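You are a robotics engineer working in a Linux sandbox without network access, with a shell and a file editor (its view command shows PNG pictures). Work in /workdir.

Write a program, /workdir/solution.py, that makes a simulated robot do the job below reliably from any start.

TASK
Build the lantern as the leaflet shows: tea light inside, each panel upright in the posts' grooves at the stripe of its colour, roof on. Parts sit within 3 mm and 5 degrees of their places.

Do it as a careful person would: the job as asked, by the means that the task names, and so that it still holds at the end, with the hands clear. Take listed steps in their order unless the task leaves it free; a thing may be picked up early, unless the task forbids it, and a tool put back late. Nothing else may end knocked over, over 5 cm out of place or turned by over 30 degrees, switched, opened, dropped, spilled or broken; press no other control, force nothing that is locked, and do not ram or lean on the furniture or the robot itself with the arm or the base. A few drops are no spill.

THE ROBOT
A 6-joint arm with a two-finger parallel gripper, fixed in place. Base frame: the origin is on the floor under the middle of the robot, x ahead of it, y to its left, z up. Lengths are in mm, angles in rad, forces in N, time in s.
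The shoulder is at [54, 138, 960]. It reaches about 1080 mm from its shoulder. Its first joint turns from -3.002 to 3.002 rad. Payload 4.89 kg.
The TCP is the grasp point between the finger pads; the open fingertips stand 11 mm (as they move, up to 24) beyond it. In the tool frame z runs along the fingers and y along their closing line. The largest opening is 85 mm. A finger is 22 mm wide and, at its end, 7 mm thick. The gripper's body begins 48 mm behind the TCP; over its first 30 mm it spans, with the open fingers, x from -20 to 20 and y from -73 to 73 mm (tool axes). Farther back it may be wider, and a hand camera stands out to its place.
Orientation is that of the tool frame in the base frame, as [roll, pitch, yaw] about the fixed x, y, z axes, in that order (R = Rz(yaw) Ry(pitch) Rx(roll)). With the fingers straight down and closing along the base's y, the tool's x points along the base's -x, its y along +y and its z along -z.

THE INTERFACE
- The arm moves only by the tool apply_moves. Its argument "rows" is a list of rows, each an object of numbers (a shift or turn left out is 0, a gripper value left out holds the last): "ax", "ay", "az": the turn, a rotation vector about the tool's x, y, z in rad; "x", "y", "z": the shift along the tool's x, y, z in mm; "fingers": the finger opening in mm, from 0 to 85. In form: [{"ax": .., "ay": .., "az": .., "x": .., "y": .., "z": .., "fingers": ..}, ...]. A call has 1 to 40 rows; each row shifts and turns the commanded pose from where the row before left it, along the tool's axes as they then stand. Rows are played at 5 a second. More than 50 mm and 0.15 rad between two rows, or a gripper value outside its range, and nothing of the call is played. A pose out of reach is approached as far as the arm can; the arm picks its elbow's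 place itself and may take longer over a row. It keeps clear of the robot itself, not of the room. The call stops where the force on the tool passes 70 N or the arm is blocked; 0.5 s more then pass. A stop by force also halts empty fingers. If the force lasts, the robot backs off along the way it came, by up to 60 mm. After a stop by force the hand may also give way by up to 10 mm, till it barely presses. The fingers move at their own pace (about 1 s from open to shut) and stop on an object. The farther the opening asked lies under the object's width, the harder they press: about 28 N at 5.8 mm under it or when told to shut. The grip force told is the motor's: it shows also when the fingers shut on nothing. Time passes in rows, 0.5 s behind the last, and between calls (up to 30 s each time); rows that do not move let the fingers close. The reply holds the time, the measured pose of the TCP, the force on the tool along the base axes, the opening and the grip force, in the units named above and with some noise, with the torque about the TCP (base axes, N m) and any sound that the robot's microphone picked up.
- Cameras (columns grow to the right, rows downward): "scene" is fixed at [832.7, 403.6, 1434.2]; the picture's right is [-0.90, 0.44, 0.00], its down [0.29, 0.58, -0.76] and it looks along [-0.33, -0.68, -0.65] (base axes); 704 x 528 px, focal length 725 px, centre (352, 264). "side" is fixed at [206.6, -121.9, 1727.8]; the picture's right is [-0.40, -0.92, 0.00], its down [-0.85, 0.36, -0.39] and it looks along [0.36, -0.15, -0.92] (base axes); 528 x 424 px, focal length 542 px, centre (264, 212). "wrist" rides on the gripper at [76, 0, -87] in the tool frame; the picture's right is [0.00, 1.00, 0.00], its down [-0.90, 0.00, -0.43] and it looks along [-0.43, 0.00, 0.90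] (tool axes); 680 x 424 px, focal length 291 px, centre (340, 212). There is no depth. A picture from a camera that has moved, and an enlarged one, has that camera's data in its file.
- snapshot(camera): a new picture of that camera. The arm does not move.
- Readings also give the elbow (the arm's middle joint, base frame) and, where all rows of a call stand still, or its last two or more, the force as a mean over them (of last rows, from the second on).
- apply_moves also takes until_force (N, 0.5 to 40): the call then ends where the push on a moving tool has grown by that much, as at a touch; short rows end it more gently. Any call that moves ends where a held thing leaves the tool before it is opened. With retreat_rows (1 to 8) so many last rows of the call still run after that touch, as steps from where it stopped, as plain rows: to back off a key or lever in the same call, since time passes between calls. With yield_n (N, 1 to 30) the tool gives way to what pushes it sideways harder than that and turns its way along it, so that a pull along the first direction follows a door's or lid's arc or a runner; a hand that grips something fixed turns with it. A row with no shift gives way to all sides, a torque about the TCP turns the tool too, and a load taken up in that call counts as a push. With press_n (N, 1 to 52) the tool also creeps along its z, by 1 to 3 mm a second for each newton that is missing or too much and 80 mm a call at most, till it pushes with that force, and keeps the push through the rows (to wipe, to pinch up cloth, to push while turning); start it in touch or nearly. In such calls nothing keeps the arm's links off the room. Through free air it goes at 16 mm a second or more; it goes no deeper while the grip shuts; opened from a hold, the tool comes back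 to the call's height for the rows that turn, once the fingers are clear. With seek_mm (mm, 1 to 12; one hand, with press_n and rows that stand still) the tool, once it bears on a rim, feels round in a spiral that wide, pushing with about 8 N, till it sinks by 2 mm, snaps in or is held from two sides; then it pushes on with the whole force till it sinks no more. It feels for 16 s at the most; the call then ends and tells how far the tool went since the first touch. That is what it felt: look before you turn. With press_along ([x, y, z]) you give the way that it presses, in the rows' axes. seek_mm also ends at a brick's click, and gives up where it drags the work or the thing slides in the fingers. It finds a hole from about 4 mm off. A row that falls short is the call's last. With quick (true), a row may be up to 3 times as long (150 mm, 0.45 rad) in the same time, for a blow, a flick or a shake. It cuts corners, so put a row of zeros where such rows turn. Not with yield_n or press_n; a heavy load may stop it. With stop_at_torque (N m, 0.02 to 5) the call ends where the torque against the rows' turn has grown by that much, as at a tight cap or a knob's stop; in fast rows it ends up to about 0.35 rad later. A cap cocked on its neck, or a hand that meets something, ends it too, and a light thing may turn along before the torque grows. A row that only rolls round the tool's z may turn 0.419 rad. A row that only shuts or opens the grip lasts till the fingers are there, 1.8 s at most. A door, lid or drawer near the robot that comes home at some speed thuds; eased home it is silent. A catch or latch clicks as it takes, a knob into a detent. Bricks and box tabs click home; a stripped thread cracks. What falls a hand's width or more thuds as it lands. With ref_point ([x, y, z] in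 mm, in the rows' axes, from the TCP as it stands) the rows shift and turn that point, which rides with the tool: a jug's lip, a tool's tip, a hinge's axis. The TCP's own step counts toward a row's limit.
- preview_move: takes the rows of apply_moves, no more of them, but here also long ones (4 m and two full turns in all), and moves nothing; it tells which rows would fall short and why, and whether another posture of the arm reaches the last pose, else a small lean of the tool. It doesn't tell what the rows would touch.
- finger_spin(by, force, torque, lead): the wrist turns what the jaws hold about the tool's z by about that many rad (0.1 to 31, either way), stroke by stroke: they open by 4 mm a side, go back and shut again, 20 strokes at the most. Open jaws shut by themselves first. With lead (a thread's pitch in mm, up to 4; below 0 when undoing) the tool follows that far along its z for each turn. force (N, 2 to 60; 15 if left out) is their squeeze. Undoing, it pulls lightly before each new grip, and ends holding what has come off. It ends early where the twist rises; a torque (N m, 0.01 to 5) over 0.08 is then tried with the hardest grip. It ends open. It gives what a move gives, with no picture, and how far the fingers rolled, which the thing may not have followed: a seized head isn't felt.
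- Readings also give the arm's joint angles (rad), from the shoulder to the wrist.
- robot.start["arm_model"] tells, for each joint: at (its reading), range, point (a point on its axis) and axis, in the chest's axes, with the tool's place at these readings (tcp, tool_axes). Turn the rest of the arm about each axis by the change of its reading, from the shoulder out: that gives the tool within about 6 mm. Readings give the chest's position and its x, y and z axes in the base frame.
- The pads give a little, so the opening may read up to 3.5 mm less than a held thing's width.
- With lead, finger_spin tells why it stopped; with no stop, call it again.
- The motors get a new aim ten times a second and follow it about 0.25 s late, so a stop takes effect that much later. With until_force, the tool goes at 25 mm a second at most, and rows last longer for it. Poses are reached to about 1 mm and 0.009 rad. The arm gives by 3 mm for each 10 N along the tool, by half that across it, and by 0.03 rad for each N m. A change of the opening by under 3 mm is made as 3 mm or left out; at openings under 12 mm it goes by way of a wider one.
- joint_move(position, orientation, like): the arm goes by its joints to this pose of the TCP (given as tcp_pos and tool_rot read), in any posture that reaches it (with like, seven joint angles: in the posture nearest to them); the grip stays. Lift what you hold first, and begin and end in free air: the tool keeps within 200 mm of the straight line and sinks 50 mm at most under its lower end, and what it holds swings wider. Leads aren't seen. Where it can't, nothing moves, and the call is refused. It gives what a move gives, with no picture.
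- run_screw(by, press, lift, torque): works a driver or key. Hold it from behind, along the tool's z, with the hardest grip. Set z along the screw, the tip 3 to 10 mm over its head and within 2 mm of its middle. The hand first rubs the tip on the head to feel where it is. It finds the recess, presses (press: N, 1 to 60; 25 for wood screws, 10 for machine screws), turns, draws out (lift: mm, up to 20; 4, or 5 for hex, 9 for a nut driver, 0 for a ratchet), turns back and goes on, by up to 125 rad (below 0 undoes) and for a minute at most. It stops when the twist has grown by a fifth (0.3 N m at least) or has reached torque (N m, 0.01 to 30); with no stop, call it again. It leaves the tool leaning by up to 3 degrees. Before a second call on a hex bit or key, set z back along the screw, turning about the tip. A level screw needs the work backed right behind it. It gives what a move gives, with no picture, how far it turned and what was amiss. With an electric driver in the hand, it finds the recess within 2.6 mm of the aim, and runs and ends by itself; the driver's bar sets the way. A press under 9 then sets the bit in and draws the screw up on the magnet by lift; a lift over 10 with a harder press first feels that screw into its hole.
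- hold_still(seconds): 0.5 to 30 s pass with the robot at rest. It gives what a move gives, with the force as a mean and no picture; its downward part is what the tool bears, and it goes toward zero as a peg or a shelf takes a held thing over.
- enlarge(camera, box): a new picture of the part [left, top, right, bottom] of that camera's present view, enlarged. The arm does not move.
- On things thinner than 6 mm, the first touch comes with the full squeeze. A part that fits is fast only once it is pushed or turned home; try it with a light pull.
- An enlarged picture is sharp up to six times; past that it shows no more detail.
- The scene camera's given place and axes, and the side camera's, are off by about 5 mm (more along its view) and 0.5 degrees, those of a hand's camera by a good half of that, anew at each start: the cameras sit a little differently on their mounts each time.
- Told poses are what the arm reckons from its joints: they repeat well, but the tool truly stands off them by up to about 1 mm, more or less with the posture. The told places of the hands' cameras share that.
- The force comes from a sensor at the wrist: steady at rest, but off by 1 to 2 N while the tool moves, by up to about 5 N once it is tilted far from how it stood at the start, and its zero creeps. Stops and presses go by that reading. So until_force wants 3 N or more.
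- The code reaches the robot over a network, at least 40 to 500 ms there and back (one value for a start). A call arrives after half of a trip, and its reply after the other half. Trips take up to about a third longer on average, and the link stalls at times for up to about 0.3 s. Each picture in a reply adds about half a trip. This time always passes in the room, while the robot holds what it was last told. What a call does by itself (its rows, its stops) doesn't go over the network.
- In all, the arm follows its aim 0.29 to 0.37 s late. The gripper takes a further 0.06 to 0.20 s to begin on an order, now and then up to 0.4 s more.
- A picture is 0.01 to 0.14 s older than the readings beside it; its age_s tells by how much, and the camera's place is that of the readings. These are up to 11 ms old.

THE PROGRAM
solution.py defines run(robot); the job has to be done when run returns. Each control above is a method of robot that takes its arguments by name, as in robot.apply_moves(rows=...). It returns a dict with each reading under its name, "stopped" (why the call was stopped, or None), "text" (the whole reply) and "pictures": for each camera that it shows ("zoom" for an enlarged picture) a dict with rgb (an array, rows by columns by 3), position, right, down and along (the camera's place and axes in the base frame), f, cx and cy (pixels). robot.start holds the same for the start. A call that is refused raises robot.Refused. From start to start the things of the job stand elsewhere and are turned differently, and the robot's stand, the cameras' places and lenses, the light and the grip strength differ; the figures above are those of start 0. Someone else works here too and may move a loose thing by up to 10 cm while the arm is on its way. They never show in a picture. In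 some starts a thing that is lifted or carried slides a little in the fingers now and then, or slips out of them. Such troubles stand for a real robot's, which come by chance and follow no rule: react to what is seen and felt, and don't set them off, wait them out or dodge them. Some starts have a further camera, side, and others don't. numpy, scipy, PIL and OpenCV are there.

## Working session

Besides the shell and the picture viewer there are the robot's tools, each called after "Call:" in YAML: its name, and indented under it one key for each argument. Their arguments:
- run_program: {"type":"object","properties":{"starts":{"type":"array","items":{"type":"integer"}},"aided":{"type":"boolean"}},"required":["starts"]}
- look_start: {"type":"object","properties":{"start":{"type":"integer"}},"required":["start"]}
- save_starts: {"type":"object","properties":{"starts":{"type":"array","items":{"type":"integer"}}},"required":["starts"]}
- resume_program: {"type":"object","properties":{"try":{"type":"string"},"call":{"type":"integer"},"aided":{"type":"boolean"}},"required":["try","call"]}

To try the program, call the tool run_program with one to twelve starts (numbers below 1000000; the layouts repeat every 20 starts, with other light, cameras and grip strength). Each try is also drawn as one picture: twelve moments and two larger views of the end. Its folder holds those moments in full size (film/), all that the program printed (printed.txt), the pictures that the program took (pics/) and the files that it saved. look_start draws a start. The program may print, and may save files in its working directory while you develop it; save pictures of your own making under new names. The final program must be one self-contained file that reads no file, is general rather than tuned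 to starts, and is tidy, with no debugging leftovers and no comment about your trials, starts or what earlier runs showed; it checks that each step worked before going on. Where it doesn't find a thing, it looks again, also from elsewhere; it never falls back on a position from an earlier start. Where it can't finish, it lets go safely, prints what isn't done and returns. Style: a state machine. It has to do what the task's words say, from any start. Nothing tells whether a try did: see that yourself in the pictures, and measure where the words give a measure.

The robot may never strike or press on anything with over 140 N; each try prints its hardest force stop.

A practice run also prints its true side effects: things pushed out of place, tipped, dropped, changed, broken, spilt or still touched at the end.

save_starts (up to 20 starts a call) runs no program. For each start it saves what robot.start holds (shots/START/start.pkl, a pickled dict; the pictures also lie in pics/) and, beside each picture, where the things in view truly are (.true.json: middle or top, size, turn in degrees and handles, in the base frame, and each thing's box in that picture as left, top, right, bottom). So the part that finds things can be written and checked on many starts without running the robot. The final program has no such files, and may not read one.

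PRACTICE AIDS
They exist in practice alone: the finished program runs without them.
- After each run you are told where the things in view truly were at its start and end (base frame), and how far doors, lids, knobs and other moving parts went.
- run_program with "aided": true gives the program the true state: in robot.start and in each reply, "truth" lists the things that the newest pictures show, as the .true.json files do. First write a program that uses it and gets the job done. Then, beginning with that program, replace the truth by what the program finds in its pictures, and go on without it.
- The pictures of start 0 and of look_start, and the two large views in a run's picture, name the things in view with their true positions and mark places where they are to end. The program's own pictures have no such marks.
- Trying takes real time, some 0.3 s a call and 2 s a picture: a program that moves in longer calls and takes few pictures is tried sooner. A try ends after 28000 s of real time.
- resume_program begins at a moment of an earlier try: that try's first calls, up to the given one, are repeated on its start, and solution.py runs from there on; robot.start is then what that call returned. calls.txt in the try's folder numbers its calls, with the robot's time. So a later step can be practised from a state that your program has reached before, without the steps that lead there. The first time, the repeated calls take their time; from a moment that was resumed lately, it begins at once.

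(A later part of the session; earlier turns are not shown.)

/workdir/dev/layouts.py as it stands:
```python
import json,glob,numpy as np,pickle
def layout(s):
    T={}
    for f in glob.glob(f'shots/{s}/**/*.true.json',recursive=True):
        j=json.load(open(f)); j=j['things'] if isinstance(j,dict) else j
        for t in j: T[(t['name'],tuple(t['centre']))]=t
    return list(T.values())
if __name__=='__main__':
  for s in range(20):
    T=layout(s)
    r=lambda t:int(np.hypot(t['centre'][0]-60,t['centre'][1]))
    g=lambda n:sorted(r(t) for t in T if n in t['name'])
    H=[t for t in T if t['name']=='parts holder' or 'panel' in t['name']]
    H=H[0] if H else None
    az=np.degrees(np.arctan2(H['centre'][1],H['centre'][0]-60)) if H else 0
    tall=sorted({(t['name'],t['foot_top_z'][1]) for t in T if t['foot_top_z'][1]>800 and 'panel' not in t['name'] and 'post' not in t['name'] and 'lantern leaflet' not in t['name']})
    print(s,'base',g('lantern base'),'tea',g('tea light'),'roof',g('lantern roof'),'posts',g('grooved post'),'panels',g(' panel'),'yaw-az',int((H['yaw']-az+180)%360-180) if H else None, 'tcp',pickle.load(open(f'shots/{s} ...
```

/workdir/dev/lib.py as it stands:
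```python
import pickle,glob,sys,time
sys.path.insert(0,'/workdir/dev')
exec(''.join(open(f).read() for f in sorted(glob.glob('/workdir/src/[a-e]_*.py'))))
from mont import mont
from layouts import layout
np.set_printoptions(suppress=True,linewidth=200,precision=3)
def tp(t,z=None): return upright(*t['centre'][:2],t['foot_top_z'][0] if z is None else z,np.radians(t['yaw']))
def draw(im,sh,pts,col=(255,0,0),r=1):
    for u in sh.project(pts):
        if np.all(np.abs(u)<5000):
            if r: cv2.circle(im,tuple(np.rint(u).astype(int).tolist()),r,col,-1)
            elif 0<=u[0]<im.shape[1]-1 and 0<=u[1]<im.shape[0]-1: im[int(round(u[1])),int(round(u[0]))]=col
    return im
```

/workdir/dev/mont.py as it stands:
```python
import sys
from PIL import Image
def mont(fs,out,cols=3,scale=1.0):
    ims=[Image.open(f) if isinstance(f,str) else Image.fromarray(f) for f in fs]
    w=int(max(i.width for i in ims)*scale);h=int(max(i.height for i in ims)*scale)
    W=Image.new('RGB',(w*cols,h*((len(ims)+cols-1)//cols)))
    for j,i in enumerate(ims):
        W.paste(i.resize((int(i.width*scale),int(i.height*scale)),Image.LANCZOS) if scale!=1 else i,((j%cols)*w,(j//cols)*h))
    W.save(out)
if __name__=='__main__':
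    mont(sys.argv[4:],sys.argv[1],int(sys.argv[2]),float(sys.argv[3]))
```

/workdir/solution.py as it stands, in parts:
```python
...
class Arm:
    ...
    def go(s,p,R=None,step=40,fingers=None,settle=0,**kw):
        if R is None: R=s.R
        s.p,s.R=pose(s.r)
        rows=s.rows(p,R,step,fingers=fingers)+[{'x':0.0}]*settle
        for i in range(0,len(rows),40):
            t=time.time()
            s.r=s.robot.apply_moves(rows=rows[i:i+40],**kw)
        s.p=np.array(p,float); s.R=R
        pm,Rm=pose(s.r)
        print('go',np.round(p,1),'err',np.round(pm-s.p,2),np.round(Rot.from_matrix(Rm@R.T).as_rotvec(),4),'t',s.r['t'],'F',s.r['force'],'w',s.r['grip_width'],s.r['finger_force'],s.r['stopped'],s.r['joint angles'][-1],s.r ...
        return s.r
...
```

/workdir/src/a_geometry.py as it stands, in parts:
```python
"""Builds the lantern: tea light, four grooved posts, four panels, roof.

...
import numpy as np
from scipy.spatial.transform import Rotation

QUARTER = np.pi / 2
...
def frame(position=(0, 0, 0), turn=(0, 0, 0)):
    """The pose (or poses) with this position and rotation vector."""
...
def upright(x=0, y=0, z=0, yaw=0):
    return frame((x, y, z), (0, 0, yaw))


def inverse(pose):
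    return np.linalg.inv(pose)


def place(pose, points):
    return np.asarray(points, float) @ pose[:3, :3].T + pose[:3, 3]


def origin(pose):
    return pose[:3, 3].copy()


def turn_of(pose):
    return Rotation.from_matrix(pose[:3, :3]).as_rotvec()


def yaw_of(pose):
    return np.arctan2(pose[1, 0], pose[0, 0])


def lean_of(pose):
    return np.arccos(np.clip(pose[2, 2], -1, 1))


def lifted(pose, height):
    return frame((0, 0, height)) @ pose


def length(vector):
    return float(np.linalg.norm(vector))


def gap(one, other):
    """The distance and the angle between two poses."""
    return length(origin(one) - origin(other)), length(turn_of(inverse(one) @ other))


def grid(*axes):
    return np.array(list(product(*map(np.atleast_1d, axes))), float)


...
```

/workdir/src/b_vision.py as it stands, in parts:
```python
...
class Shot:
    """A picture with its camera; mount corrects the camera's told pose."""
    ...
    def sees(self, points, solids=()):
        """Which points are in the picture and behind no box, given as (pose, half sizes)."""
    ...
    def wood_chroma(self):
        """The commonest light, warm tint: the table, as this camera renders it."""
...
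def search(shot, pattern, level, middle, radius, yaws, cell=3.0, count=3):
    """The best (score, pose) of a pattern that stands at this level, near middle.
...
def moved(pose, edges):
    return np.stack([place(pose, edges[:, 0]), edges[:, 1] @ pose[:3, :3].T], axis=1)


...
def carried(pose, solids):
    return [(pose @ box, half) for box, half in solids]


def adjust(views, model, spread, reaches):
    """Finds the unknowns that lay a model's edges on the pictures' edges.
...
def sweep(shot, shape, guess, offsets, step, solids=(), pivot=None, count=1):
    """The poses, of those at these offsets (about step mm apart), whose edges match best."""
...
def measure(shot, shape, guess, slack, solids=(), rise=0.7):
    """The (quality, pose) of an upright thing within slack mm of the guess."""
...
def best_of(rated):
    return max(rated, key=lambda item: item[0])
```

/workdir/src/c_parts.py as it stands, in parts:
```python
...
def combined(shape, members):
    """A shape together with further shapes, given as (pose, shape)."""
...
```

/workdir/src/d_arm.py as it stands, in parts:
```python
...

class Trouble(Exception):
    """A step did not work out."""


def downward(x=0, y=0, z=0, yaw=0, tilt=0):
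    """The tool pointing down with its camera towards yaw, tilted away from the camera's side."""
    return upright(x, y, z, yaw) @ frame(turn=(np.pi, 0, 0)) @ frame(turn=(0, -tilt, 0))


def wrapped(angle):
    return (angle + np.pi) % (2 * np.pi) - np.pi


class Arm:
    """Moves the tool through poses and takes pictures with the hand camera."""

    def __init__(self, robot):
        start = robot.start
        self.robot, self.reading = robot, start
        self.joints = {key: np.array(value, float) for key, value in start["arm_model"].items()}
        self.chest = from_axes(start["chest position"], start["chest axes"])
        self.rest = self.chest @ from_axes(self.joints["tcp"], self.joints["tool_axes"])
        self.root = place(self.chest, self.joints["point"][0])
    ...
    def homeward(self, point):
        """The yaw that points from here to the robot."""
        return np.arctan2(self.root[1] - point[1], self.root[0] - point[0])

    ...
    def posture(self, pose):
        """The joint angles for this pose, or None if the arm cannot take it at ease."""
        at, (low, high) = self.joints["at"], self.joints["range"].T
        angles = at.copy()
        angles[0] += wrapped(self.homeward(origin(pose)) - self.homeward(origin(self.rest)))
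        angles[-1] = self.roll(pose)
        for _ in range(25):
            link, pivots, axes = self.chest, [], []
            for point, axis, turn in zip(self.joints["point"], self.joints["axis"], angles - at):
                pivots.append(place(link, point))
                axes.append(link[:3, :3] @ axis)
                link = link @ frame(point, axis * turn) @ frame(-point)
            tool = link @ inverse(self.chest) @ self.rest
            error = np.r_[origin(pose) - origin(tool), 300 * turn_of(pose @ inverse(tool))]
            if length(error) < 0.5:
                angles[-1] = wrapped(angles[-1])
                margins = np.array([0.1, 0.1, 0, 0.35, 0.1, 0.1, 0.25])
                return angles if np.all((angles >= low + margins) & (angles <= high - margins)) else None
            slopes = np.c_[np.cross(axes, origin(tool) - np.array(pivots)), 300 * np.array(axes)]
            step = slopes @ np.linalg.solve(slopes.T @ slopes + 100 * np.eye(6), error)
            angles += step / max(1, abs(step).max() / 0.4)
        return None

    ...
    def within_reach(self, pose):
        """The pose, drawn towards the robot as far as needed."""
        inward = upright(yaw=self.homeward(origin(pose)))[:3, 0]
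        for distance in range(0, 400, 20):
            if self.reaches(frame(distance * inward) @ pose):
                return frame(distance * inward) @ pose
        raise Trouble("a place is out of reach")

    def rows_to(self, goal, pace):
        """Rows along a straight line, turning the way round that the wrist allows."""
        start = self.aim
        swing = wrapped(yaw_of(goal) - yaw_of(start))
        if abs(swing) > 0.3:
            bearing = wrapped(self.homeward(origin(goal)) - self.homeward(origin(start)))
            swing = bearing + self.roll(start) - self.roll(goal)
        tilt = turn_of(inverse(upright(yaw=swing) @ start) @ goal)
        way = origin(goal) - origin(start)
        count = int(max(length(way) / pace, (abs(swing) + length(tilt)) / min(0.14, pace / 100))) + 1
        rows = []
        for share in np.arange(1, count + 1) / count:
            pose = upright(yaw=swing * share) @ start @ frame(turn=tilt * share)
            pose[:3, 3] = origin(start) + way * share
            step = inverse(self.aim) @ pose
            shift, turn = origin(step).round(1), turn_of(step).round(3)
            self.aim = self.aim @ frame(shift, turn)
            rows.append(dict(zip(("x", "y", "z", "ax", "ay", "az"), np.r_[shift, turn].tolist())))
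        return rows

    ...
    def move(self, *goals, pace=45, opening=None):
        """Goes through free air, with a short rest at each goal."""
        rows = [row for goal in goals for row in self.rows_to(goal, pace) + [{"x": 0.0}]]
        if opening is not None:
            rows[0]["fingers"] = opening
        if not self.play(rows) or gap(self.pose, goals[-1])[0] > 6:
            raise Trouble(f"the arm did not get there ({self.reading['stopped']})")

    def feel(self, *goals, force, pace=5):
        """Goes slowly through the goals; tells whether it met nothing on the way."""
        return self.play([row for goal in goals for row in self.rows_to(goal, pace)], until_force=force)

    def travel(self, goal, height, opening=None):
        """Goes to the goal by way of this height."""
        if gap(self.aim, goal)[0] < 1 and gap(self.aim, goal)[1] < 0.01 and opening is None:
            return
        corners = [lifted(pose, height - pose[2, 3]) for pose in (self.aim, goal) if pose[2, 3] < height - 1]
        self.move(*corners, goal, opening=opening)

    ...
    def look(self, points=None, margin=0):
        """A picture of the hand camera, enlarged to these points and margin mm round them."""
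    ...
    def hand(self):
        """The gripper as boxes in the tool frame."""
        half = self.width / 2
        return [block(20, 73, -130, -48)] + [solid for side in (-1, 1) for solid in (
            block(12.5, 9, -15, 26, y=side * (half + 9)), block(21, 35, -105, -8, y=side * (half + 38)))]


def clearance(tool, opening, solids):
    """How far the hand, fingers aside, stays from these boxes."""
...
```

```bash
cd /workdir; python3 - <<'E'
s=open('src/d_arm.py').read()
s=s.replace('''        swing = wrapped(yaw_of(goal) - yaw_of(start))
        if abs(swing) > 0.3:
            bearing = wrapped(self.homeward(origin(goal)) - self.homeward(origin(start)))
            swing = bearing + self.roll(start) - self.roll(goal)
''','''        swing = wrapped(self.homeward(origin(goal)) - self.homeward(origin(start))) + self.roll(start) - self.roll(goal)
''')
s=s.replace('''                margins = np.array([0.1, 0.1, 0, 0.35, 0.1, 0.1, 0.25])
                return angles if np.all((angles >= low + margins) & (angles <= high - margins)) else None
''','''                at_ease = (angles >= low + LOW_MARGINS) & (angles <= high - HIGH_MARGINS)
                return angles if at_ease.all() else None
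''')
s=s.replace('''class Trouble(Exception):''','''LOW_MARGINS = np.array([0.1, 0.1, 0, 0.35, 0.1, 0.1, 0.25])     # kept from the joints' limits
HIGH_MARGINS = np.array([0.1, 0.1, 0, 0.02, 0.1, 0.1, 0.25])


class Trouble(Exception):''')
open('src/d_arm.py','w').write(s)
E
cat > src/e_job.py <<'E'
# ---------------------------------------------------------------- the parts

class Part:
    """A loose part. Grips are tool poses in its frame, seats its poses in the base's frame."""
    slot = None         # its pose in the holder, while it stands there
    pose = None         # its pose in the room, as last seen
    seat = None         # its pose in the lantern, once it is there
    colour = None

    def way_in(self, seat):
        """The poses that lead from just over the seat to just past it."""
        return [lifted(seat, -1.5)]


class TeaLight(Part):
    name, shape, width, opening, depth, view = "tea light", TEA_LIGHT, 38, 58, DECK - RECESS_FLOOR, 50
    grips = [downward(z=33, yaw=yaw) for yaw in np.arange(12) * np.pi / 6]

    def seats(self, lantern):
        return [upright(z=RECESS_FLOOR, yaw=yaw) for yaw in np.arange(12) * np.pi / 6]


class Post(Part):
    name, shape, width, opening, depth, view = "post", POST, 18, 36, DECK - SOCKET_FLOOR, 50
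    grips = [downward(z=POST_HEIGHT - 8, yaw=k * QUARTER, tilt=tilt) for k in range(4) for tilt in (0, 0.15, 0.3)]

    def seats(self, lantern):
        return lantern.free([side @ upright(-SOCKET, -SOCKET, SOCKET_FLOOR) for side in SIDES])


class Panel(Part):
    shape, width, opening, depth, view = PANEL, 3, 22, EAVES - DECK, 60
    grips = [downward(z=PANEL_HEIGHT, yaw=yaw) for yaw in (0, np.pi)]

    @property
    def name(self):
        return f"{self.colour} panel"

    def seats(self, lantern):
        return [lantern.sides[self.colour] @ upright(SOCKET, 0, DECK, yaw) for yaw in (QUARTER, -QUARTER)]

    def way_in(self, seat):
        """One corner goes first and leans its post aside, which makes room for the other."""
        def cornered(shift, height, tilt):
            return seat @ frame((PANEL_HALF + shift, 0, self.depth + height), (0, tilt, 0)) @ frame((-PANEL_HALF, 0, 0))
        return [cornered(-1.7, 4, 0.07), cornered(-1.7, -3, 0.07), cornered(1.3, -3, 0.07), cornered(1.3, -6, 0),
                cornered(0, -12, 0), lifted(seat, -1.5)]


class Roof(Part):
    name, shape, width, opening, depth, view = "roof", ROOF, 24, 46, 6, 85
    grips = [downward(z=58, yaw=k * np.pi / 4) for k in range(8)]

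    def seats(self, lantern):
        return [side @ upright(z=EAVES - self.depth) for side in SIDES]


class Lantern:
    """The base with the parts that are fitted so far."""

    def __init__(self, parts):
        self.parts, self.pose, self.sides = parts, None, {}

    @property
    def shape(self):
        return combined(BASE, [(part.seat, part.shape) for part in self.parts if part.seat is not None])

    def free(self, seats):
        taken = [part.seat for part in self.parts if part.seat is not None]
        return [seat for seat in seats if all(gap(seat, other)[0] > 5 for other in taken)]


class Holder:
    """The holder with the parts that still stand in it."""

    def __init__(self, parts):
        self.parts, self.pose = parts, None

    @property
    def shape(self):
        return combined(HOLDER, [(part.slot, part.shape) for part in self.parts if part.slot is not None])


def matched_colours(shot, patches, solids=()):
    """One colour for each patch of points, all different, and the weakest match's share."""
    shares = np.nan_to_num([[shot.share(colour, patch, solids) for colour in COLOURS] for patch in patches])
    rows, columns = linear_sum_assignment(-shares)
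    return [COLOURS[column] for column in columns], shares[rows, columns].min()


# ---------------------------------------------------------------- the job

GOOD_FIT = 0.55
SURVEY_HEIGHT, CARRY_HEIGHT, EMPTY_HEIGHT = 365, 280, 215       # of the tool, over the table


class Job:
    """A state machine: each state is a method that returns the next one."""

    def __init__(self, robot):
        self.robot, self.arm = robot, Arm(robot)
        self.posts, self.panels = [Post() for _ in POST_SLOTS], [Panel() for _ in PANEL_SLOTS]
        for part, slot in zip(self.posts + self.panels, POST_SLOTS + PANEL_SLOTS):
            part.slot = slot
        self.parts = [TeaLight(), *self.posts, *self.panels, Roof()]
        self.lantern, self.holder = Lantern(self.parts), Holder(self.parts)
        self.table = self.part = self.held = self.seat = None

    def run(self):
        state = self.find_base
        while state:
            print(f"{self.arm.reading['t']:6.1f} {state.__name__} {self.part.name if self.part else ''}")
            state = state()

    # -- finding things

    def solids(self, *without):
        things = [thing for thing in (self.lantern, self.holder) if thing.pose is not None and thing not in without]
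        return [solid for thing in things for solid in carried(thing.pose, thing.shape.solids)]

    def viewpoints(self, point, height):
        """Poses that overlook the table round a point."""
        home = upright(point[0], point[1], height, self.arm.homeward(point))
        for shift in [(70, 0), (-60, 170), (-60, -170), (170, 170), (170, -170), (-130, 0)]:
            spot = place(home, (*shift, 0))
            yield self.arm.within_reach(downward(*spot, self.arm.homeward(spot)))

    def spot(self, shot, shape, near, levels):
        """The pose of a thing that shows in this picture, checked in an enlarged one, or None."""
        cell = 3 if shape is TEA_LIGHT else 4
        candidates = [found for level in levels for found in search(shot, shape.pattern, level, near, 480, shape.yaws, cell)]
        for score, guess in sorted(candidates, key=lambda found: -found[0])[:3]:
            if score > 0.45:
                close = self.arm.look(place(guess, shape.edges[:, 0]), 30)
                quality, pose = measure(close, shape, guess, 24 if len(shape.yaws) > 10 else 12, rise=2)
                if quality > GOOD_FIT:
                    return pose
        return None

    def find(self, thing):
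        near = origin(self.lantern.pose if thing.pose is None else thing.pose)
        for viewpoint in self.viewpoints(near, self.table + SURVEY_HEIGHT):
            self.arm.travel(viewpoint, self.table + CARRY_HEIGHT)
            thing.pose = self.spot(self.arm.look(), thing.shape, near, [self.table])
            if thing.pose is not None:
                return
        raise Trouble("not found")

    # -- states

    def find_base(self):
        start = origin(self.arm.aim)
        levels = start[2] - np.arange(150, 451, 30)
        scene = Shot(self.robot.snapshot(camera="scene")["pictures"]["scene"])
        found = [search(scene, BASE.pattern, level, self.arm.root + (480, 0, 0), 640, BASE.yaws, 4, 1)[0] for level in levels]
        scores = np.array([score for score, _ in found])
        near = np.mean([origin(pose) for score, pose in found if score > scores.max() - 0.05], axis=0)
        height = max(start[2], near[2] + SURVEY_HEIGHT)
        for viewpoint in self.viewpoints(near, height):
            self.arm.travel(viewpoint, height)
            shot = self.arm.look()
            self.arm.wood = shot.wood_chroma()
            found = [search(shot, BASE.pattern, level, near, 400, BASE.yaws, 3, 1)[0] for level in levels]
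            found = sorted(found, key=lambda item: -item[0])[:3]
            if found[0][0] > 0.6:
                close = self.arm.look(place(found[0][1], BASE.edges[:, 0]), 30)
                quality, pose = best_of(measure(close, BASE, guess, 10, rise=30) for _, guess in found)
                if quality > GOOD_FIT:
                    self.lantern.pose, self.table = pose, pose[2, 3]
                    return self.calibrate
        raise Trouble("the base is not to be seen")

    def calibrate(self):
        """Finds how the hand camera sits from views of the base at several angles."""
        arm, base = self.arm, self.lantern.pose
        deck, shots = place(base, (0, 0, DECK)), []
        for yaw, roll, pitch in [(-1.75, 0, 0), (0, 0.38, 0), (0, 0, -0.42), (0, 0, 0), (0, -0.38, 0), (1.75, 0, 0)]:
            view = downward(*deck, arm.homeward(deck) + yaw) @ frame(turn=(roll, pitch, 0)) @ frame((15, 0, -150))
            arm.travel(view, self.table)
            shots.append(arm.look(place(base, BASE.edges[:, 0]), 25))
            base = measure(shots[-1], BASE, base, 16, rise=3)[1] if len(shots) == 1 else base
        mount = arm.mount
        for reaches in [(8, 6, 4, 3, 2), (1.5, 1, 0.7, 0.5, 0.5)]:
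            for shot in shots:
                shot.eye = shot.told @ mount
            views = [(shot, shot.sees(place(base, BASE.edges[:, 0]))) for shot in shots]

            def model(x):
                return moved(base @ frame(x[:3], x[3:6]), BASE.edges), [s.eye @ frame(x[6:9], x[9:]) for s in shots]

            x, quality = adjust(views, model, [10, 10, 10, 0, 0, 0.03, 3, 3, 3, 0.006, 0.006, 0.006], reaches)
            base, mount = base @ frame(x[:3], x[3:6]), mount @ frame(x[6:9], x[9:])
        colours, share = matched_colours(shots[3], [place(base @ side, STRIPE) for side in SIDES])
        print("calib", quality, origin(base), colours, share)
        if quality < 0.8 or share < 0.5:
            raise Trouble("the base does not look as it should")
        arm.mount, self.lantern.pose, self.table = mount, base, base[2, 3]
        self.lantern.sides = dict(zip(colours, SIDES))
        return self.survey

    def survey(self):
        """Finds the holder and which colour each panel in it has."""
        self.find(self.holder)
        middle = origin(self.holder.pose)
        view = downward(*middle[:2], self.table + CARRY_HEIGHT, self.arm.homeward(middle)) @ frame((30, 0, 0))
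        self.arm.travel(self.arm.within_reach(view), self.table + CARRY_HEIGHT)
        shape = self.holder.shape
        shot = self.arm.look(place(self.holder.pose, shape.edges[:, 0]), 15)
        quality, self.holder.pose = measure(shot, shape, self.holder.pose, 12)
        faces = grid(np.arange(-36, 37, 6), (-1.5, 1.5), (103, 107))
        colours, share = matched_colours(shot, [place(self.holder.pose @ panel.slot, faces) for panel in self.panels],
                                         self.solids())
        print("holder", quality, colours, share)
        if quality < GOOD_FIT or share < 0.3:
            raise Trouble("the holder does not look as it should")
        for panel, colour in zip(self.panels, colours):
            panel.colour = colour
        return self.choose

    def choose(self):
        """Takes up the next part in the leaflet's order, the farthest post first."""
        def order(part):
            if isinstance(part, Post):
                return 1, -length(origin(self.holder.pose @ part.slot) - self.arm.root)
            if isinstance(part, Panel):
                return 2, COLOURS.index(part.colour)
            return 0 if isinstance(part, TeaLight) else 3, 0

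        self.part = min((part for part in self.parts if part.seat is None), key=order, default=None)
        return self.approach if self.part else self.finish

    def plan(self, part, pose):
        """The easiest grip and seat that the arm reaches with room for the hand."""
        arm, height = self.arm, self.table + CARRY_HEIGHT
        loose = [other for other in self.parts if other.slot is not None and other is not part]
        solids = self.solids(self.holder) + [solid for other in loose
                                             for solid in carried(self.holder.pose @ other.slot, other.shape.solids)]

        def effort(option):
            taking, giving = pose @ option[0], self.lantern.pose @ option[1] @ option[0]
            room = min(clearance(taking, part.opening, solids), 20)
            return abs(arm.roll(taking)) + 0.4 * abs(arm.roll(giving)) + 3 * (np.pi - lean_of(taking)) - 0.3 * room

        for grip, seat in sorted(product(part.grips, part.seats(self.lantern)), key=effort):
            ends = pose @ grip, self.lantern.pose @ seat @ grip
            tops = [lifted(end, height - end[2, 3]) for end in ends]
            if isinstance(part, (Roof, TeaLight)):
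                tops[0] = lifted(ends[0], 40)
            if arm.reaches(*ends, *tops):
                return grip, seat
        raise Trouble("the part is out of reach")

    def approach(self):
        """Goes over the part and measures it from close by."""
        arm, part = self.arm, self.part
        if part.slot is not None:
            part.pose = self.holder.pose @ part.slot
        elif part.pose is None:
            self.find(part)
        grip, _ = self.plan(part, part.pose)
        arm.travel(arm.within_reach(lifted(part.pose @ grip, part.view)), self.table + EMPTY_HEIGHT, part.opening)
        if part.slot is None:
            shot = arm.look(place(part.pose, part.shape.edges[:, 0]), 15)
            quality, part.pose = measure(shot, part.shape, part.pose, 10, self.solids())
        else:
            quality, self.holder.pose = measure(arm.look(), self.holder.shape, self.holder.pose, 8)
            print("holder", quality)
            if quality > GOOD_FIT:
                quality, part.pose = self.measure_standing(part, self.holder.pose @ part.slot)
        print("part", quality, origin(part.pose), lean_of(part.pose))
        if quality < GOOD_FIT:
            raise Trouble("the part is not where it was")
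        return self.grasp

    def measure_standing(self, part, guess):
        """The (quality, pose) of a post or a panel that stands near the guess and may lean."""
        edges = part.shape.edges[:, 0]
        shot = self.arm.look(place(guess, edges[edges[:, 2] > 100]), 8)
        if isinstance(part, Post):
            leans = np.linspace(-0.03, 0.03, 9)
            offsets, spread = grid(0, 0, 0, leans, leans, 0), (0.3, 0.3, 0.3, 0.01, 0.01, 0.02)
            guess = sweep(shot, POST, guess, offsets, 1)[0]
            rated = [fit([shot], POST_TOP, guess @ side, spread, (1.2, 0.8, 0.5, 0.4)) for side in SIDES]
            print("grooves", [round(q, 2) for q, _ in rated])
            return fit([shot], POST, best_of(rated)[1], spread, (0.8, 0.5, 0.4))
        offsets = grid(np.arange(-3, 3.1, 1), 0, 0, np.linspace(-0.08, 0.08, 25), 0, (-0.015, 0, 0.015))
        return fit([shot], PANEL, sweep(shot, PANEL, guess, offsets, 1)[0], (1, 0.5, 0.3, 0.02, 0.003, 0.02), (1.2, 0.8, 0.5, 0.4))

    def grasp(self):
        arm, part = self.arm, self.part
        grip, self.seat = self.plan(part, part.pose)
        tool = part.pose @ grip
        if gap(arm.aim, tool)[1] > 0.1:
            arm.travel(lifted(tool, part.view), self.table + EMPTY_HEIGHT)
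        arm.move(part.pose @ frame((0, 0, 38)) @ grip)
        if not arm.feel(tool, force=8):
            raise Trouble("the fingers met something")
        arm.grip(0)
        print("width", arm.width, arm.reading["finger_force"], origin(inverse(arm.pose) @ part.pose))
        if not part.width - 3.5 < arm.width < part.width + 1.5 or arm.width < 1:
            raise Trouble("the fingers missed the part")
        self.held = inverse(arm.pose) @ part.pose
        if not arm.feel(part.pose @ frame((0, 0, 24)) @ grip, force=15):
            raise Trouble("the part does not come free")
        part.slot = None
        return self.carry

    def carry(self):
        arm, part, height = self.arm, self.part, self.table + CARRY_HEIGHT
        over = lifted(self.lantern.pose @ self.seat, part.depth + 14) @ inverse(self.held)
        top = lifted(arm.aim, height - arm.aim[2, 3])
        arm.move(arm.within_reach(top))
        if isinstance(part, Roof):
            over = lifted(over, 20) @ frame((-70, 0, 0))
        arm.travel(over, height)
        return self.align

    def align(self):
        """Measures the part in the fingers and the lantern under it."""
        arm, part, lantern = self.arm, self.part, self.lantern
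        pose = arm.pose @ self.held
        shot = arm.look(place(pose, part.shape.edges[:, 0]), 6)
        guess = shot.tool @ self.held
        spread = (2, 0.3, 2, 0.004, 0.02, 0.004)
        quality, pose = fit([shot], part.shape, guess, spread, (2.5, 1.5, 1, 0.7, 0.5, 0.4), pivot=shot.tool)
        change = inverse(shot.tool) @ pose @ inverse(self.held)
        print("held", quality, origin(change).round(2), turn_of(change).round(4), arm.width)
        if quality < 0.4:
            raise Trouble("the part does not sit in the fingers as it did")
        self.held = inverse(shot.tool) @ pose
        shot = arm.look(place(lantern.pose, lantern.shape.edges[:, 0]), 10)
        quality, seen = measure(shot, lantern.shape, lantern.pose, 6, carried(pose, part.shape.solids))
        print("lantern", quality, (origin(seen) - origin(lantern.pose)).round(2))
        if quality < GOOD_FIT:
            raise Trouble("the lantern is not where it was")
        lantern.pose = seen
        return self.insert

    def insert(self):
        arm, part = self.arm, self.part
        seat = self.lantern.pose @ self.seat
        arm.move(lifted(seat, part.depth + 8) @ inverse(self.held))
        print("over", origin(inverse(seat) @ arm.pose @ self.held).round(2))
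        free = arm.feel(*(pose @ inverse(self.held) for pose in part.way_in(seat)), force=6, pace=3)
        left = origin(inverse(seat) @ arm.pose @ self.held)
        print("in", free, left.round(2), arm.reading["force"])
        if left[2] > 2.5:
            raise Trouble("the part does not go in")
        return self.release

    def release(self):
        arm, part = self.arm, self.part
        arm.grip(part.opening)
        arm.move(lifted(arm.aim, part.view))
        guess = self.lantern.pose @ self.seat
        if isinstance(part, (Post, Panel)):
            quality, pose = self.measure_standing(part, guess)
        else:
            shot = arm.look(place(guess, part.shape.edges[:, 0]), 10)
            quality, pose = measure(shot, part.shape, guess, 4, self.solids(), rise=3)
        print("check", quality, origin(inverse(guess) @ pose).round(2), turn_of(inverse(guess) @ pose).round(3))
        part.seat = self.seat
        return self.choose

    def finish(self):
        self.arm.move(self.arm.within_reach(lifted(self.arm.aim, 60)))
        print("The lantern is built.")


def run(robot):
    Job(robot).run()
E
sed -i 's/^from scipy.spatial.transform import Rotation/from scipy.optimize import linear_sum_assignment\nfrom scipy.spatial.transform import Rotation/' src/a_geometry.py
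cat > dev/hook.py <<'E'


# ======== dev hook
import pickle as _pk, traceback as _tb, os as _os
_LOG=[];_FITS=[]
class _Rec:
    def __init__(s,r): s._r=r; s.start=r.start; s.Refused=r.Refused; s.n=0
    def __getattr__(s,k):
        f=getattr(s._r,k)
        def g(**kw):
            r=f(**kw); s.n+=1; _LOG.append((k,kw,r))
            if r.get('stopped'): print('   [%d] STOP'%s.n,r['stopped'][:150],r.get('force'),r.get('grip_width'))
            for key in r:
                if key not in _KEYS: _KEYS.add(key); print('   [%d] KEY'%s.n,key,str(r[key])[:200])
            if any('sound' in key or 'hear' in key for key in r): print('   [%d] SOUND'%s.n,[r[key] for key in r if 'sound' in key or 'hear' in key])
            return r
        return g
_KEYS={'t','tcp_pos','tool_rot','force','ft_torque','grip_width','finger_force','joint angles','chest position','chest axes','stopped','text','pictures','elbow','truth',"joints allow a turn about the tool's z of"}
_run=run
def run(robot):
    np.set_printoptions(suppress=True,linewidth=200,precision=3)
    try: _run(_Rec(robot))
    except Exception: print(_tb.format_exc()[-900:])
    _pk.dump((dict(robot.start),_LOG),open('log.pkl','wb'))
E
cat > build.sh <<'E'
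#!/bin/bash
cd /workdir; cat src/[a-z]_*.py > solution.py
[ "$1" = final ] || cat dev/hook.py >> solution.py
python3 -c "import ast;ast.parse(open('solution.py').read())" && wc -l solution.py
E
chmod +x build.sh; ./build.sh
```

```text
1017 solution.py
```

Call:
run_program:
  starts: [0,3]

```text
start 0: the program ran to its end; ended at 85 s after 49 calls; force stops 0; side effects: luminary post is still touched; picture: runs/010_start0/film.png
truly, at the start (base frame, mm): lantern base middle [486.0, -215.0, 747.0], turned 130.0 degrees; grooved post middle [638.0, -16.0, 806.0], turned -106.0 degrees; grooved post middle [734.0, -44.0, 806.0], turned -106.0 degrees; grooved post middle [686.0, -30.0, 806.0], turned 74.0 degrees; grooved post middle [782.0, -57.0, 806.0], turned -16.0 degrees; heart panel middle [664.0, -117.0, 798.0], turned -106.0 degrees; tree panel middle [741.0, -139.0, 798.0], turned -106.0 degrees; star panel middle [626.0, -106.0, 798.0], turned -106.0 degrees; house panel middle [703.0, -128.0, 798.0], turned -106.0 degrees; battery tea light middle [574.0, -347.0, 753.0], turned 91.0 degrees; lantern roof middle [456.0, -518.0, 761.0], turned 99.0 degrees; pincushion top middle [742.0, 85.0, 754.0], turned 45.0 degrees; china thimble middle [799.0, 141.0, 747.0], turned -135.0 degrees; parts holder middle [693.0, -96.0, 748.0], turned -106.0 degrees; upper tier middle [852.0, 17.0, 747.0], turned -135.0 degrees
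truly, at the end (base frame, mm): lantern base middle [486.0, -215.0, 747.0], turned 130.0 degrees; grooved post middle [638.0, -16.0, 806.0], turned -106.0 degrees; grooved post middle [734.0, -44.0, 806.0], turned -106.0 degrees; grooved post middle [686.0, -30.0, 806.0], turned 74.0 degrees; grooved post middle [422.0, -210.0, 811.0], turned -50.0 degrees; heart panel middle [664.0, -117.0, 798.0], turned -106.0 degrees; tree panel middle [741.0, -139.0, 798.0], turned -106.0 degrees; star panel middle [626.0, -106.0, 798.0], turned -106.0 degrees; house panel middle [703.0, -128.0, 798.0], turned -106.0 degrees; battery tea light middle [486.0, -216.0, 771.0], turned 102.0 degrees; lantern roof middle [456.0, -518.0, 761.0], turned 99.0 degrees; parts holder middle [693.0, -96.0, 748.0], turned -106.0 degrees; orange strip middle [154.0, -503.0, 744.0], turned -134.0 degrees; pink long strip middle [256.0, -571.0, 744.0], turned -134.0 degrees; teal short strip middle [310.0, -602.0, 744.0], turned -136.0 degrees; blue short strip middle [188.0, -554.0, 744.0], turned -133.0 degrees
d cy of its own 
   [10] KEY 2.10 times; it has an f, cx and cy of its own 
   [12] KEY 1.79 times; it has an f, cx and cy of its own 
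   [14] KEY 1.84 times; it has an f, cx and cy of its own 
   [16] KEY 1.71 times; it has an f, cx and cy of its own 
calib 0.9825680272108843 [ 485.866 -216.969  735.79 ] ['pink', 'green', 'yellow', 'blue'] 1.0
  28.9 survey 
   [19] KEY 2.34 times; it has an f, cx and cy of its own 
holder 0.8253164556962025 ['yellow', 'pink', 'blue', 'green'] 0.8924920558929443
  38.4 choose 
  38.4 approach tea light
   [24] KEY 5.97 times; it has an f, cx and cy of its own 
   [26] KEY 3.56 times; it has an f, cx and cy of its own 
part 0.84375 [ 574.402 -349.507  735.844] 0.0
  45.5 grasp tea light
   [29] KEY mean force [0.03, -0.5, -0.02]
width 36.4 27.8 [ 0.783 -0.098 33.258]
  53.6 carry tea light
  58.8 align tea light
   [33] KEY 3.54 times; it has an f, cx and cy of its own 
held 0.5783132530120482 [ 0.29 -0.42  3.25] [ 0.002  0.019 -0.   ] 36.0
   [34] KEY 1.58 times; it has an f, cx and cy of its own 
lantern 0.9881889763779528 [-0.24 -0.19 -0.37]
  58.8 insert tea light
over [-0.09 -0.08 15.77]
   [36] STOP stopped in row 6: the force on the tool changed by as much as was asked; the commanded pose now lies on the row's line, as far along as the tool got [0.4, -0.5, 1.3] 36.0
   [36] KEY stopped in row 6 the force on the tool changed by as much as was asked; the commanded pose now lies on the row's line, as far along as the tool got
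in False [ 0.45 -0.49  2.47] [0.4, -0.5, 1.3]
  63.2 release tea light
   [39] KEY 4.28 times; it has an f, cx and cy of its own 
check 0.765625 [ 0.91 -1.12  1.57] [0. 0. 0.]
  66.4 choose tea light
  66.4 approach post
holder 0.7116104868913857
   [42] KEY 5.40 times; it has an f, cx and cy of its own 
grooves [0.53, 0.72, 0.61, 0.38]
part 0.875 [783.018 -59.053 742.413] 0.0022351940866834974
  70.8 grasp post
width 18.0 27.8 [  0.559   0.126 118.588]
  79.2 carry post
  84.7 align post
held 0.3474576271186441 [ 1.78 -0.15 -0.16] [ 0.001 -0.012 -0.   ] 18.0
Traceback (most recent call last):
  File "solution.py", line 1015, in run
    try: _run(_Rec(robot))
         ~~~~^^^^^^^^^^^^^
  File "solution.py", line 993, in run
    Job(robot).run()
    ~~~~~~~~~~~~~~^^
  File "solution.py", line 735, in run
    state = state()
  File "solution.py", line 951, in align
    raise Trouble("the part does not sit in the fingers as it did")
<run_path>.Trouble: the part does not sit in the fingers as it did

start 3: the program ran to its end; ended at 43 s after 28 calls; force stops 0; side effects: none; picture: runs/010_start3/film.png
truly, at the start (base frame, mm): lantern base middle [593.0, -266.0, 747.0], turned -94.0 degrees; grooved post middle [833.0, -142.0, 806.0], turned -131.0 degrees; grooved post middle [908.0, -208.0, 806.0], turned -131.0 degrees; grooved post middle [870.0, -175.0, 806.0], turned 49.0 degrees; grooved post middle [945.0, -241.0, 806.0], turned -41.0 degrees; heart panel middle [813.0, -245.0, 798.0], turned -131.0 degrees; tree panel middle [873.0, -298.0, 798.0], turned -131.0 degrees; star panel middle [783.0, -218.0, 798.0], turned -131.0 degrees; house panel middle [843.0, -271.0, 798.0], turned -131.0 degrees; battery tea light middle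 [430.0, -379.0, 753.0], turned -76.0 degrees; lantern roof middle [570.0, -501.0, 761.0], turned -146.0 degrees; pincushion top middle [849.0, 49.0, 754.0], turned 45.0 degrees; china thimble middle [905.0, 106.0, 747.0], turned -135.0 degrees; upper tier middle [958.0, -18.0, 747.0], turned -135.0 degrees
truly, at the end (base frame, mm): lantern base middle [593.0, -266.0, 747.0], turned -94.0 degrees; grooved post middle [833.0, -142.0, 806.0], turned -131.0 degrees; grooved post middle [908.0, -208.0, 806.0], turned -131.0 degrees; grooved post middle [870.0, -175.0, 806.0], turned 49.0 degrees; grooved post middle [945.0, -241.0, 806.0], turned -41.0 degrees; heart panel middle [813.0, -245.0, 798.0], turned -131.0 degrees; tree panel middle [873.0, -298.0, 798.0], turned -131.0 degrees; star panel middle [783.0, -218.0, 798.0], turned -131.0 degrees; house panel middle [843.0, -271.0, 798.0], turned -131.0 degrees; battery tea light middle [400.0, -328.0, 753.0], turned -76.0 degrees; lantern roof middle [570.0, -501.0, 761.0], turned -146.0 degrees; orange strip middle [260.0, -539.0, 744.0], turned -134.0 degrees; pink long strip middle [362.0, -607.0, 744.0], turned -134.0 degrees; blue short strip middle [294.0, -590.0, 744.0], turned -133.0 degrees; teal short strip middle [416.0, -637.0, 744.0], turned -136.0 degrees; white square middle [362.0, -692.0, 744.0], turned -138.0 degrees
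   0.0 find_base 
   [1] KEY taken 
   [4] KEY 3.13 times; it has an f, cx and cy of its own 
   6.2 calibrate 
   [6] KEY 1.70 times; it has an f, cx and cy of its own 
   [8] KEY 1.81 times; it has an f, cx and cy of its own 
   [10] KEY 2.02 times; it has an f, cx and cy of its own 
   [12] KEY 1.76 times; it has an f, cx and cy of its own 
   [14] KEY 1.71 times; it has an f, cx and cy of its own 
   [16] KEY 1.92 times; it has an f, cx and cy of its own 
calib 0.9715136054421769 [ 593.491 -265.671  735.613] ['yellow', 'blue', 'pink', 'green'] 1.0
  26.9 survey 
   [19] KEY 2.45 times; it has an f, cx and cy of its own 
   [20] KEY 2.41 times; it has an f, cx and cy of its own 
   [21] KEY 2.31 times; it has an f, cx and cy of its own 
   [23] KEY 1.55 times; it has an f, cx and cy of its own 
holder 0.8799019607843137 ['yellow', 'pink', 'blue', 'green'] 0.9378437399864197
  36.0 choose 
  36.0 approach tea light
   [26] KEY 5.97 times; it has an f, cx and cy of its own 
   [28] KEY 3.59 times; it has an f, cx and cy of its own 
part 0.13402061855670103 [ 439.258 -390.875  734.604] 0.0
Traceback (most recent call last):
  File "solution.py", line 1015, in run
    try: _run(_Rec(robot))
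         ~~~~^^^^^^^^^^^^^
  File "solution.py", line 993, in run
    Job(robot).run()
    ~~~~~~~~~~~~~~^^
  File "solution.py", line 735, in run
    state = state()
  File "solution.py", line 894, in approach
    raise Trouble("the part is not where it was")
<run_path>.Trouble: the part is not where it was
```

```bash
cd /workdir; python3 - <<'E'
s=open('dev/hook.py').read()
s=s.replace("""            for key in r:
                if key not in _KEYS: _KEYS.add(key); print('   [%d] KEY'%s.n,key,str(r[key])[:200])
            if any('sound' in key or 'hear' in key for key in r): print('   [%d] SOUND'%s.n,[r[key] for key in r if 'sound' in key or 'hear' in key])
""","""            for key in r:
                if key not in _KEYS and 'times;' not in key and not key.startswith('stopped'): print('   [%d] KEY'%s.n,key,str(r[key])[:200])
""").replace("_KEYS={","_KEYS={'taken','mean force',").replace("r['stopped'][:150]","r['stopped'].split(';')[0][:110].replace('the force on the tool changed by as much as was asked','touch')")
# keep the printed text short: everything goes to a file, only the tail is printed
s=s.replace("""    try: _run(_Rec(robot))
    except Exception: print(_tb.format_exc()[-900:])
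""","""    import io,contextlib
    out=io.StringIO()
    with contextlib.redirect_stdout(out):
        try: _run(_Rec(robot))
        except Exception: print(_tb.format_exc()[-900:])
    open('out.txt','w').write(out.getvalue()); print(out.getvalue().splitlines()[-1][:200])
""")
open('dev/hook.py','w').write(s)
E
cat > dev/replay.py <<'E'
"""replay(run) feeds a try's logged replies to the present code and records every fit."""
exec(open('/workdir/dev/lib.py').read())
class End(Exception): pass
class Replay:
    class Refused(Exception): pass
    def __init__(s,run):
        s.start,s.log=pickle.load(open(f'/workdir/runs/{run}/log.pkl','rb')); s.n=0
    def __getattr__(s,k):
        def g(**kw):
            if s.n>=len(s.log) or s.log[s.n][0]!=k: raise End(f'call {s.n+1} {k}')
            s.n+=1; return s.log[s.n-1][2]
        return g
FITS=[];_fit=fit;ROBOT=[None]
def fit(shots,shape,guess,spread,reaches,solids=(),pivot=None):
    q,p=_fit(shots,shape,guess,spread,reaches,solids,pivot)
    FITS.append(dict(call=ROBOT[0].n if ROBOT[0] else 0,shots=shots,shape=shape,guess=guess,spread=spread,reaches=reaches,solids=solids,pivot=pivot,q=q,pose=p)); return q,p
def replay(run,quiet=True):
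    import io,contextlib
    FITS.clear();ROBOT[0]=r=Replay(run);job=Job(r)
    with contextlib.redirect_stdout(io.StringIO() if quiet else sys.stdout):
        try: job.run()
        except (End,Trouble) as e: print('replay ended',repr(e))
    return job
def overlay(f,guess=False,k=0,gamma=.7):
    sh=f['shots'][k];im=(255*(sh.rgb/255)**gamma).astype(np.uint8)
    pts=f['shape'].edges[:,0];seen=sh.sees(place(f['guess'],pts),[*f['solids'],*carried(f['guess'],f['shape'].solids)])
    if guess: draw(im,sh,place(f['guess'],pts[seen]),(0,255,255))
    draw(im,sh,place(f['pose'],pts[seen]))
    cv2.putText(im,'%d q%.2f'%(f['call'],f['q']),(4,20),0,.7,(0,255,0),2);return im
def best_fits(calls=None):
    out={}
    for f in FITS:
        if calls is None or f['call'] in calls:
            if f['call'] not in out or f['q']>=out[f['call']]['q']: out[f['call']]=f
    return list(out.values())
if __name__=='__main__':
    replay(sys.argv[1],len(sys.argv)>2)
    if len(sys.argv)>2:
        fs=best_fits([int(a) for a in sys.argv[2:]]);mont([overlay(f,True) for f in fs],'/workdir/pics/a.png',min(2 if len(fs)<5 else 3,len(fs)),1 if len(fs)<5 else .8)
E
python3 dev/replay.py 010_start0 26 33 39 42 49 41
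```

```text
(no output)
```

View /workdir/pics/a.png

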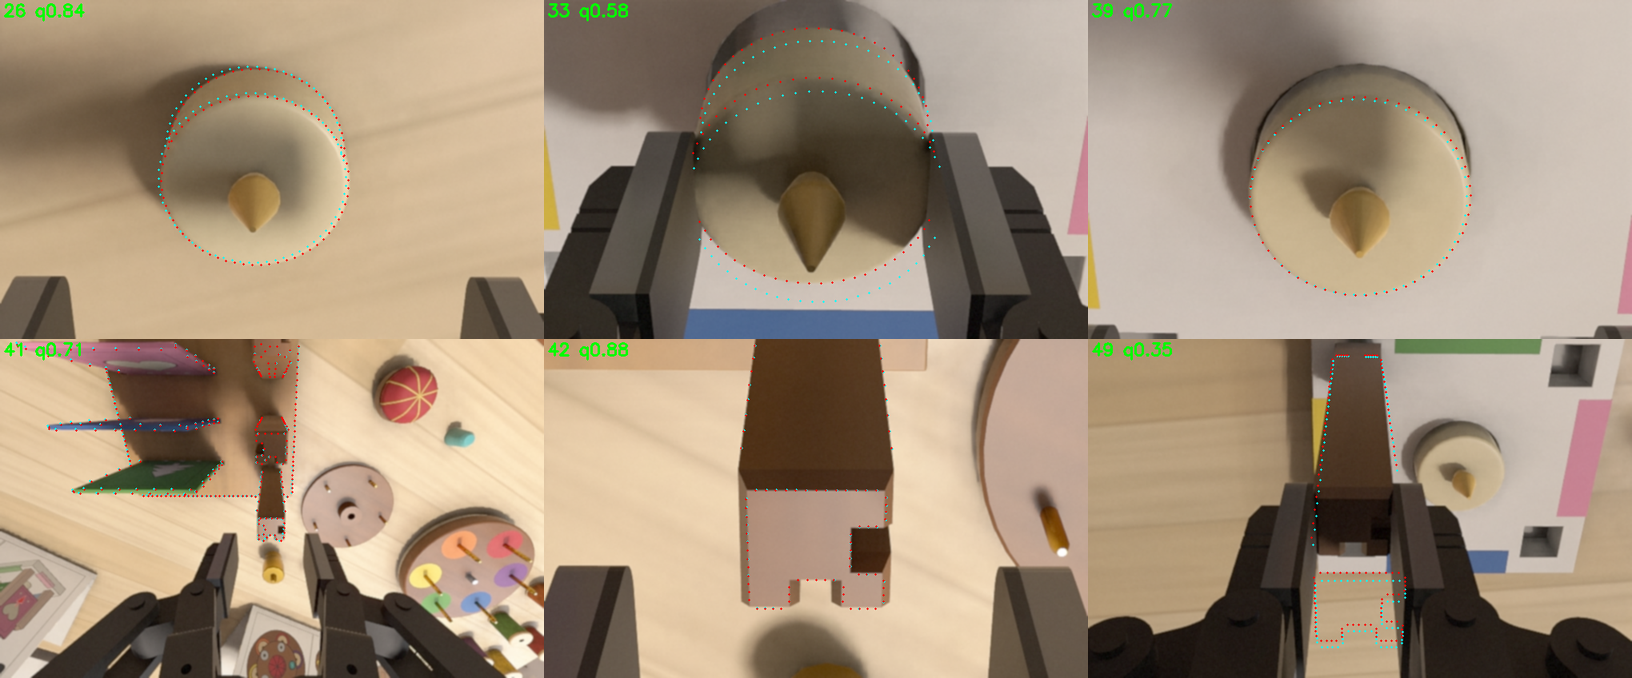

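```bash
cd /workdir; cat > dev/calls.py <<'E'
import pickle,sys,numpy as np
st,log=pickle.load(open(f'/workdir/runs/{sys.argv[1]}/log.pkl','rb'))
a,b=int(sys.argv[2]),int(sys.argv[3])
for i,(k,kw,r) in enumerate(log,1):
    if a<=i<=b:
        if 'tcp_pos' in r: print(i,k,len(kw.get('rows',[])),{x:y for x,y in kw.items() if x!='rows'},r['t'],r['tcp_pos'],'F',r['force'],r.get('mean force'),'T',r['ft_torque'],'w',r['grip_width'],r['finger_force'],(r['stopped'] or '')[:90])
        else: print(i,k,kw)
E
python3 dev/calls.py 010_start0 27 49; python3 -c "
import pickle
st,log=pickle.load(open('/workdir/runs/010_start0/log.pkl','rb'));print(log[45][2]['text'])"
```

```text
27 apply_moves 2 {} 47.3 [574.7, -349.4, 807.2] F [0.1, -0.1, 0.8] None T [0.03, 0.02, -0.01] w 58.5 0.1 
28 apply_moves 8 {'until_force': 8} 49.8 [574.8, -350.2, 768.8] F [0.2, -0.5, 0.0] None T [0.07, 0.02, 0.0] w 58.5 0.0 
29 apply_moves 2 {} 51.7 [574.9, -350.2, 769.1] F [0.2, -0.5, 0.1] [0.03, -0.5, -0.02] T [0.06, 0.0, 0.0] w 36.4 27.8 
30 apply_moves 5 {'until_force': 15} 53.6 [574.1, -349.7, 793.1] F [0.3, -0.4, -0.3] None T [0.06, 0.04, -0.02] w 36.4 27.9 
31 apply_moves 6 {} 55.6 [574.1, -349.4, 1016.3] F [0.2, -0.5, -1.2] None T [0.07, 0.03, -0.02] w 36.4 27.7 
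32 apply_moves 11 {} 58.8 [486.3, -217.4, 807.1] F [-0.1, -0.4, 0.1] None T [0.04, 0.01, 0.01] w 36.0 27.8 
33 enlarge {'camera': 'wrist', 'box': [244, 196, 436, 315]}
34 enlarge {'camera': 'wrist', 'box': [126, 73, 556, 341]}
35 apply_moves 2 {} 61.1 [486.7, -217.6, 803.7] F [-0.4, -0.3, -0.6] None T [0.04, -0.05, 0.01] w 36.0 28.2 
36 apply_moves 6 {'until_force': 6} 63.2 [487.3, -217.9, 790.4] F [0.4, -0.5, 1.3] None T [0.06, 0.06, 0.01] w 36.0 28.1 stopped in row 6: the force on the tool changed by as much as was asked; the commanded pos
37 apply_moves 2 {} 64.9 [487.3, -217.9, 790.4] F [0.4, -0.1, 1.0] [0.43, -0.4, 0.96] T [0.0, 0.07, 0.01] w 58.0 0.0 
38 apply_moves 3 {} 66.4 [486.5, -217.5, 840.8] F [0.5, -0.1, -0.5] None T [0.01, 0.07, -0.03] w 58.0 0.0 
39 enlarge {'camera': 'wrist', 'box': [260, 152, 419, 251]}
40 apply_moves 15 {} 70.8 [781.8, -58.0, 912.0] F [0.0, -0.4, 0.3] None T [0.03, 0.0, 0.0] w 36.0 0.1 
41 snapshot {'camera': 'wrist'}
42 enlarge {'camera': 'wrist', 'box': [276, 190, 402, 268]}
43 apply_moves 2 {} 73.1 [783.0, -59.8, 899.4] F [0.3, -0.2, 0.2] None T [0.01, 0.05, 0.02] w 36.0 0.0 
44 apply_moves 8 {'until_force': 8} 75.6 [783.1, -60.0, 861.9] F [0.6, -0.6, -0.1] None T [0.06, 0.08, 0.02] w 36.0 0.1 
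45 apply_moves 2 {} 77.3 [783.3, -59.7, 861.0] F [0.9, 0.7, 0.4] [0.67, 0.18, 0.31] T [0.05, 0.1, 0.0] w 18.0 27.8 
46 apply_moves 5 {'until_force': 15} 79.2 [783.3, -59.8, 885.1] F [0.7, -0.7, -0.1] None T [0.11, 0.1, -0.02] w 18.0 27.7 
47 apply_moves 4 {} 80.8 [782.9, -59.8, 1016.3] F [0.2, -0.4, -0.6] None T [0.05, 0.03, -0.02] w 18.0 27.9 
48 apply_moves 14 {} 84.7 [421.4, -212.2, 892.1] F [0.2, -0.7, 0.0] None T [0.14, 0.2, 0.0] w 18.0 28.2 
49 enlarge {'camera': 'wrist', 'box': [197, 164, 487, 345]}
t: 79.2
tcp_pos: [783.3, -59.8, 885.1]
tool_rot: [-3.142, 0.001, 2.88]
force: [0.7, -0.7, -0.1]
ft_torque: [0.11, 0.1, -0.02]
grip_width: 18.0
finger_force: 27.7
joint angles: [-0.269, 0.656, 0.0, 1.361, 2.019, 1.571, -0.007]
elbow: [311.9, -62.0, 1297.0]
joints allow a turn about the tool's z of: [2.967, -2.967]
chest position: [0.0, -0.1, 959.9]
chest axes: [[1.0, 0.0, 0.0], [0.0, 1.0, 0.0], [0.0, 0.0, 1.0]]
```

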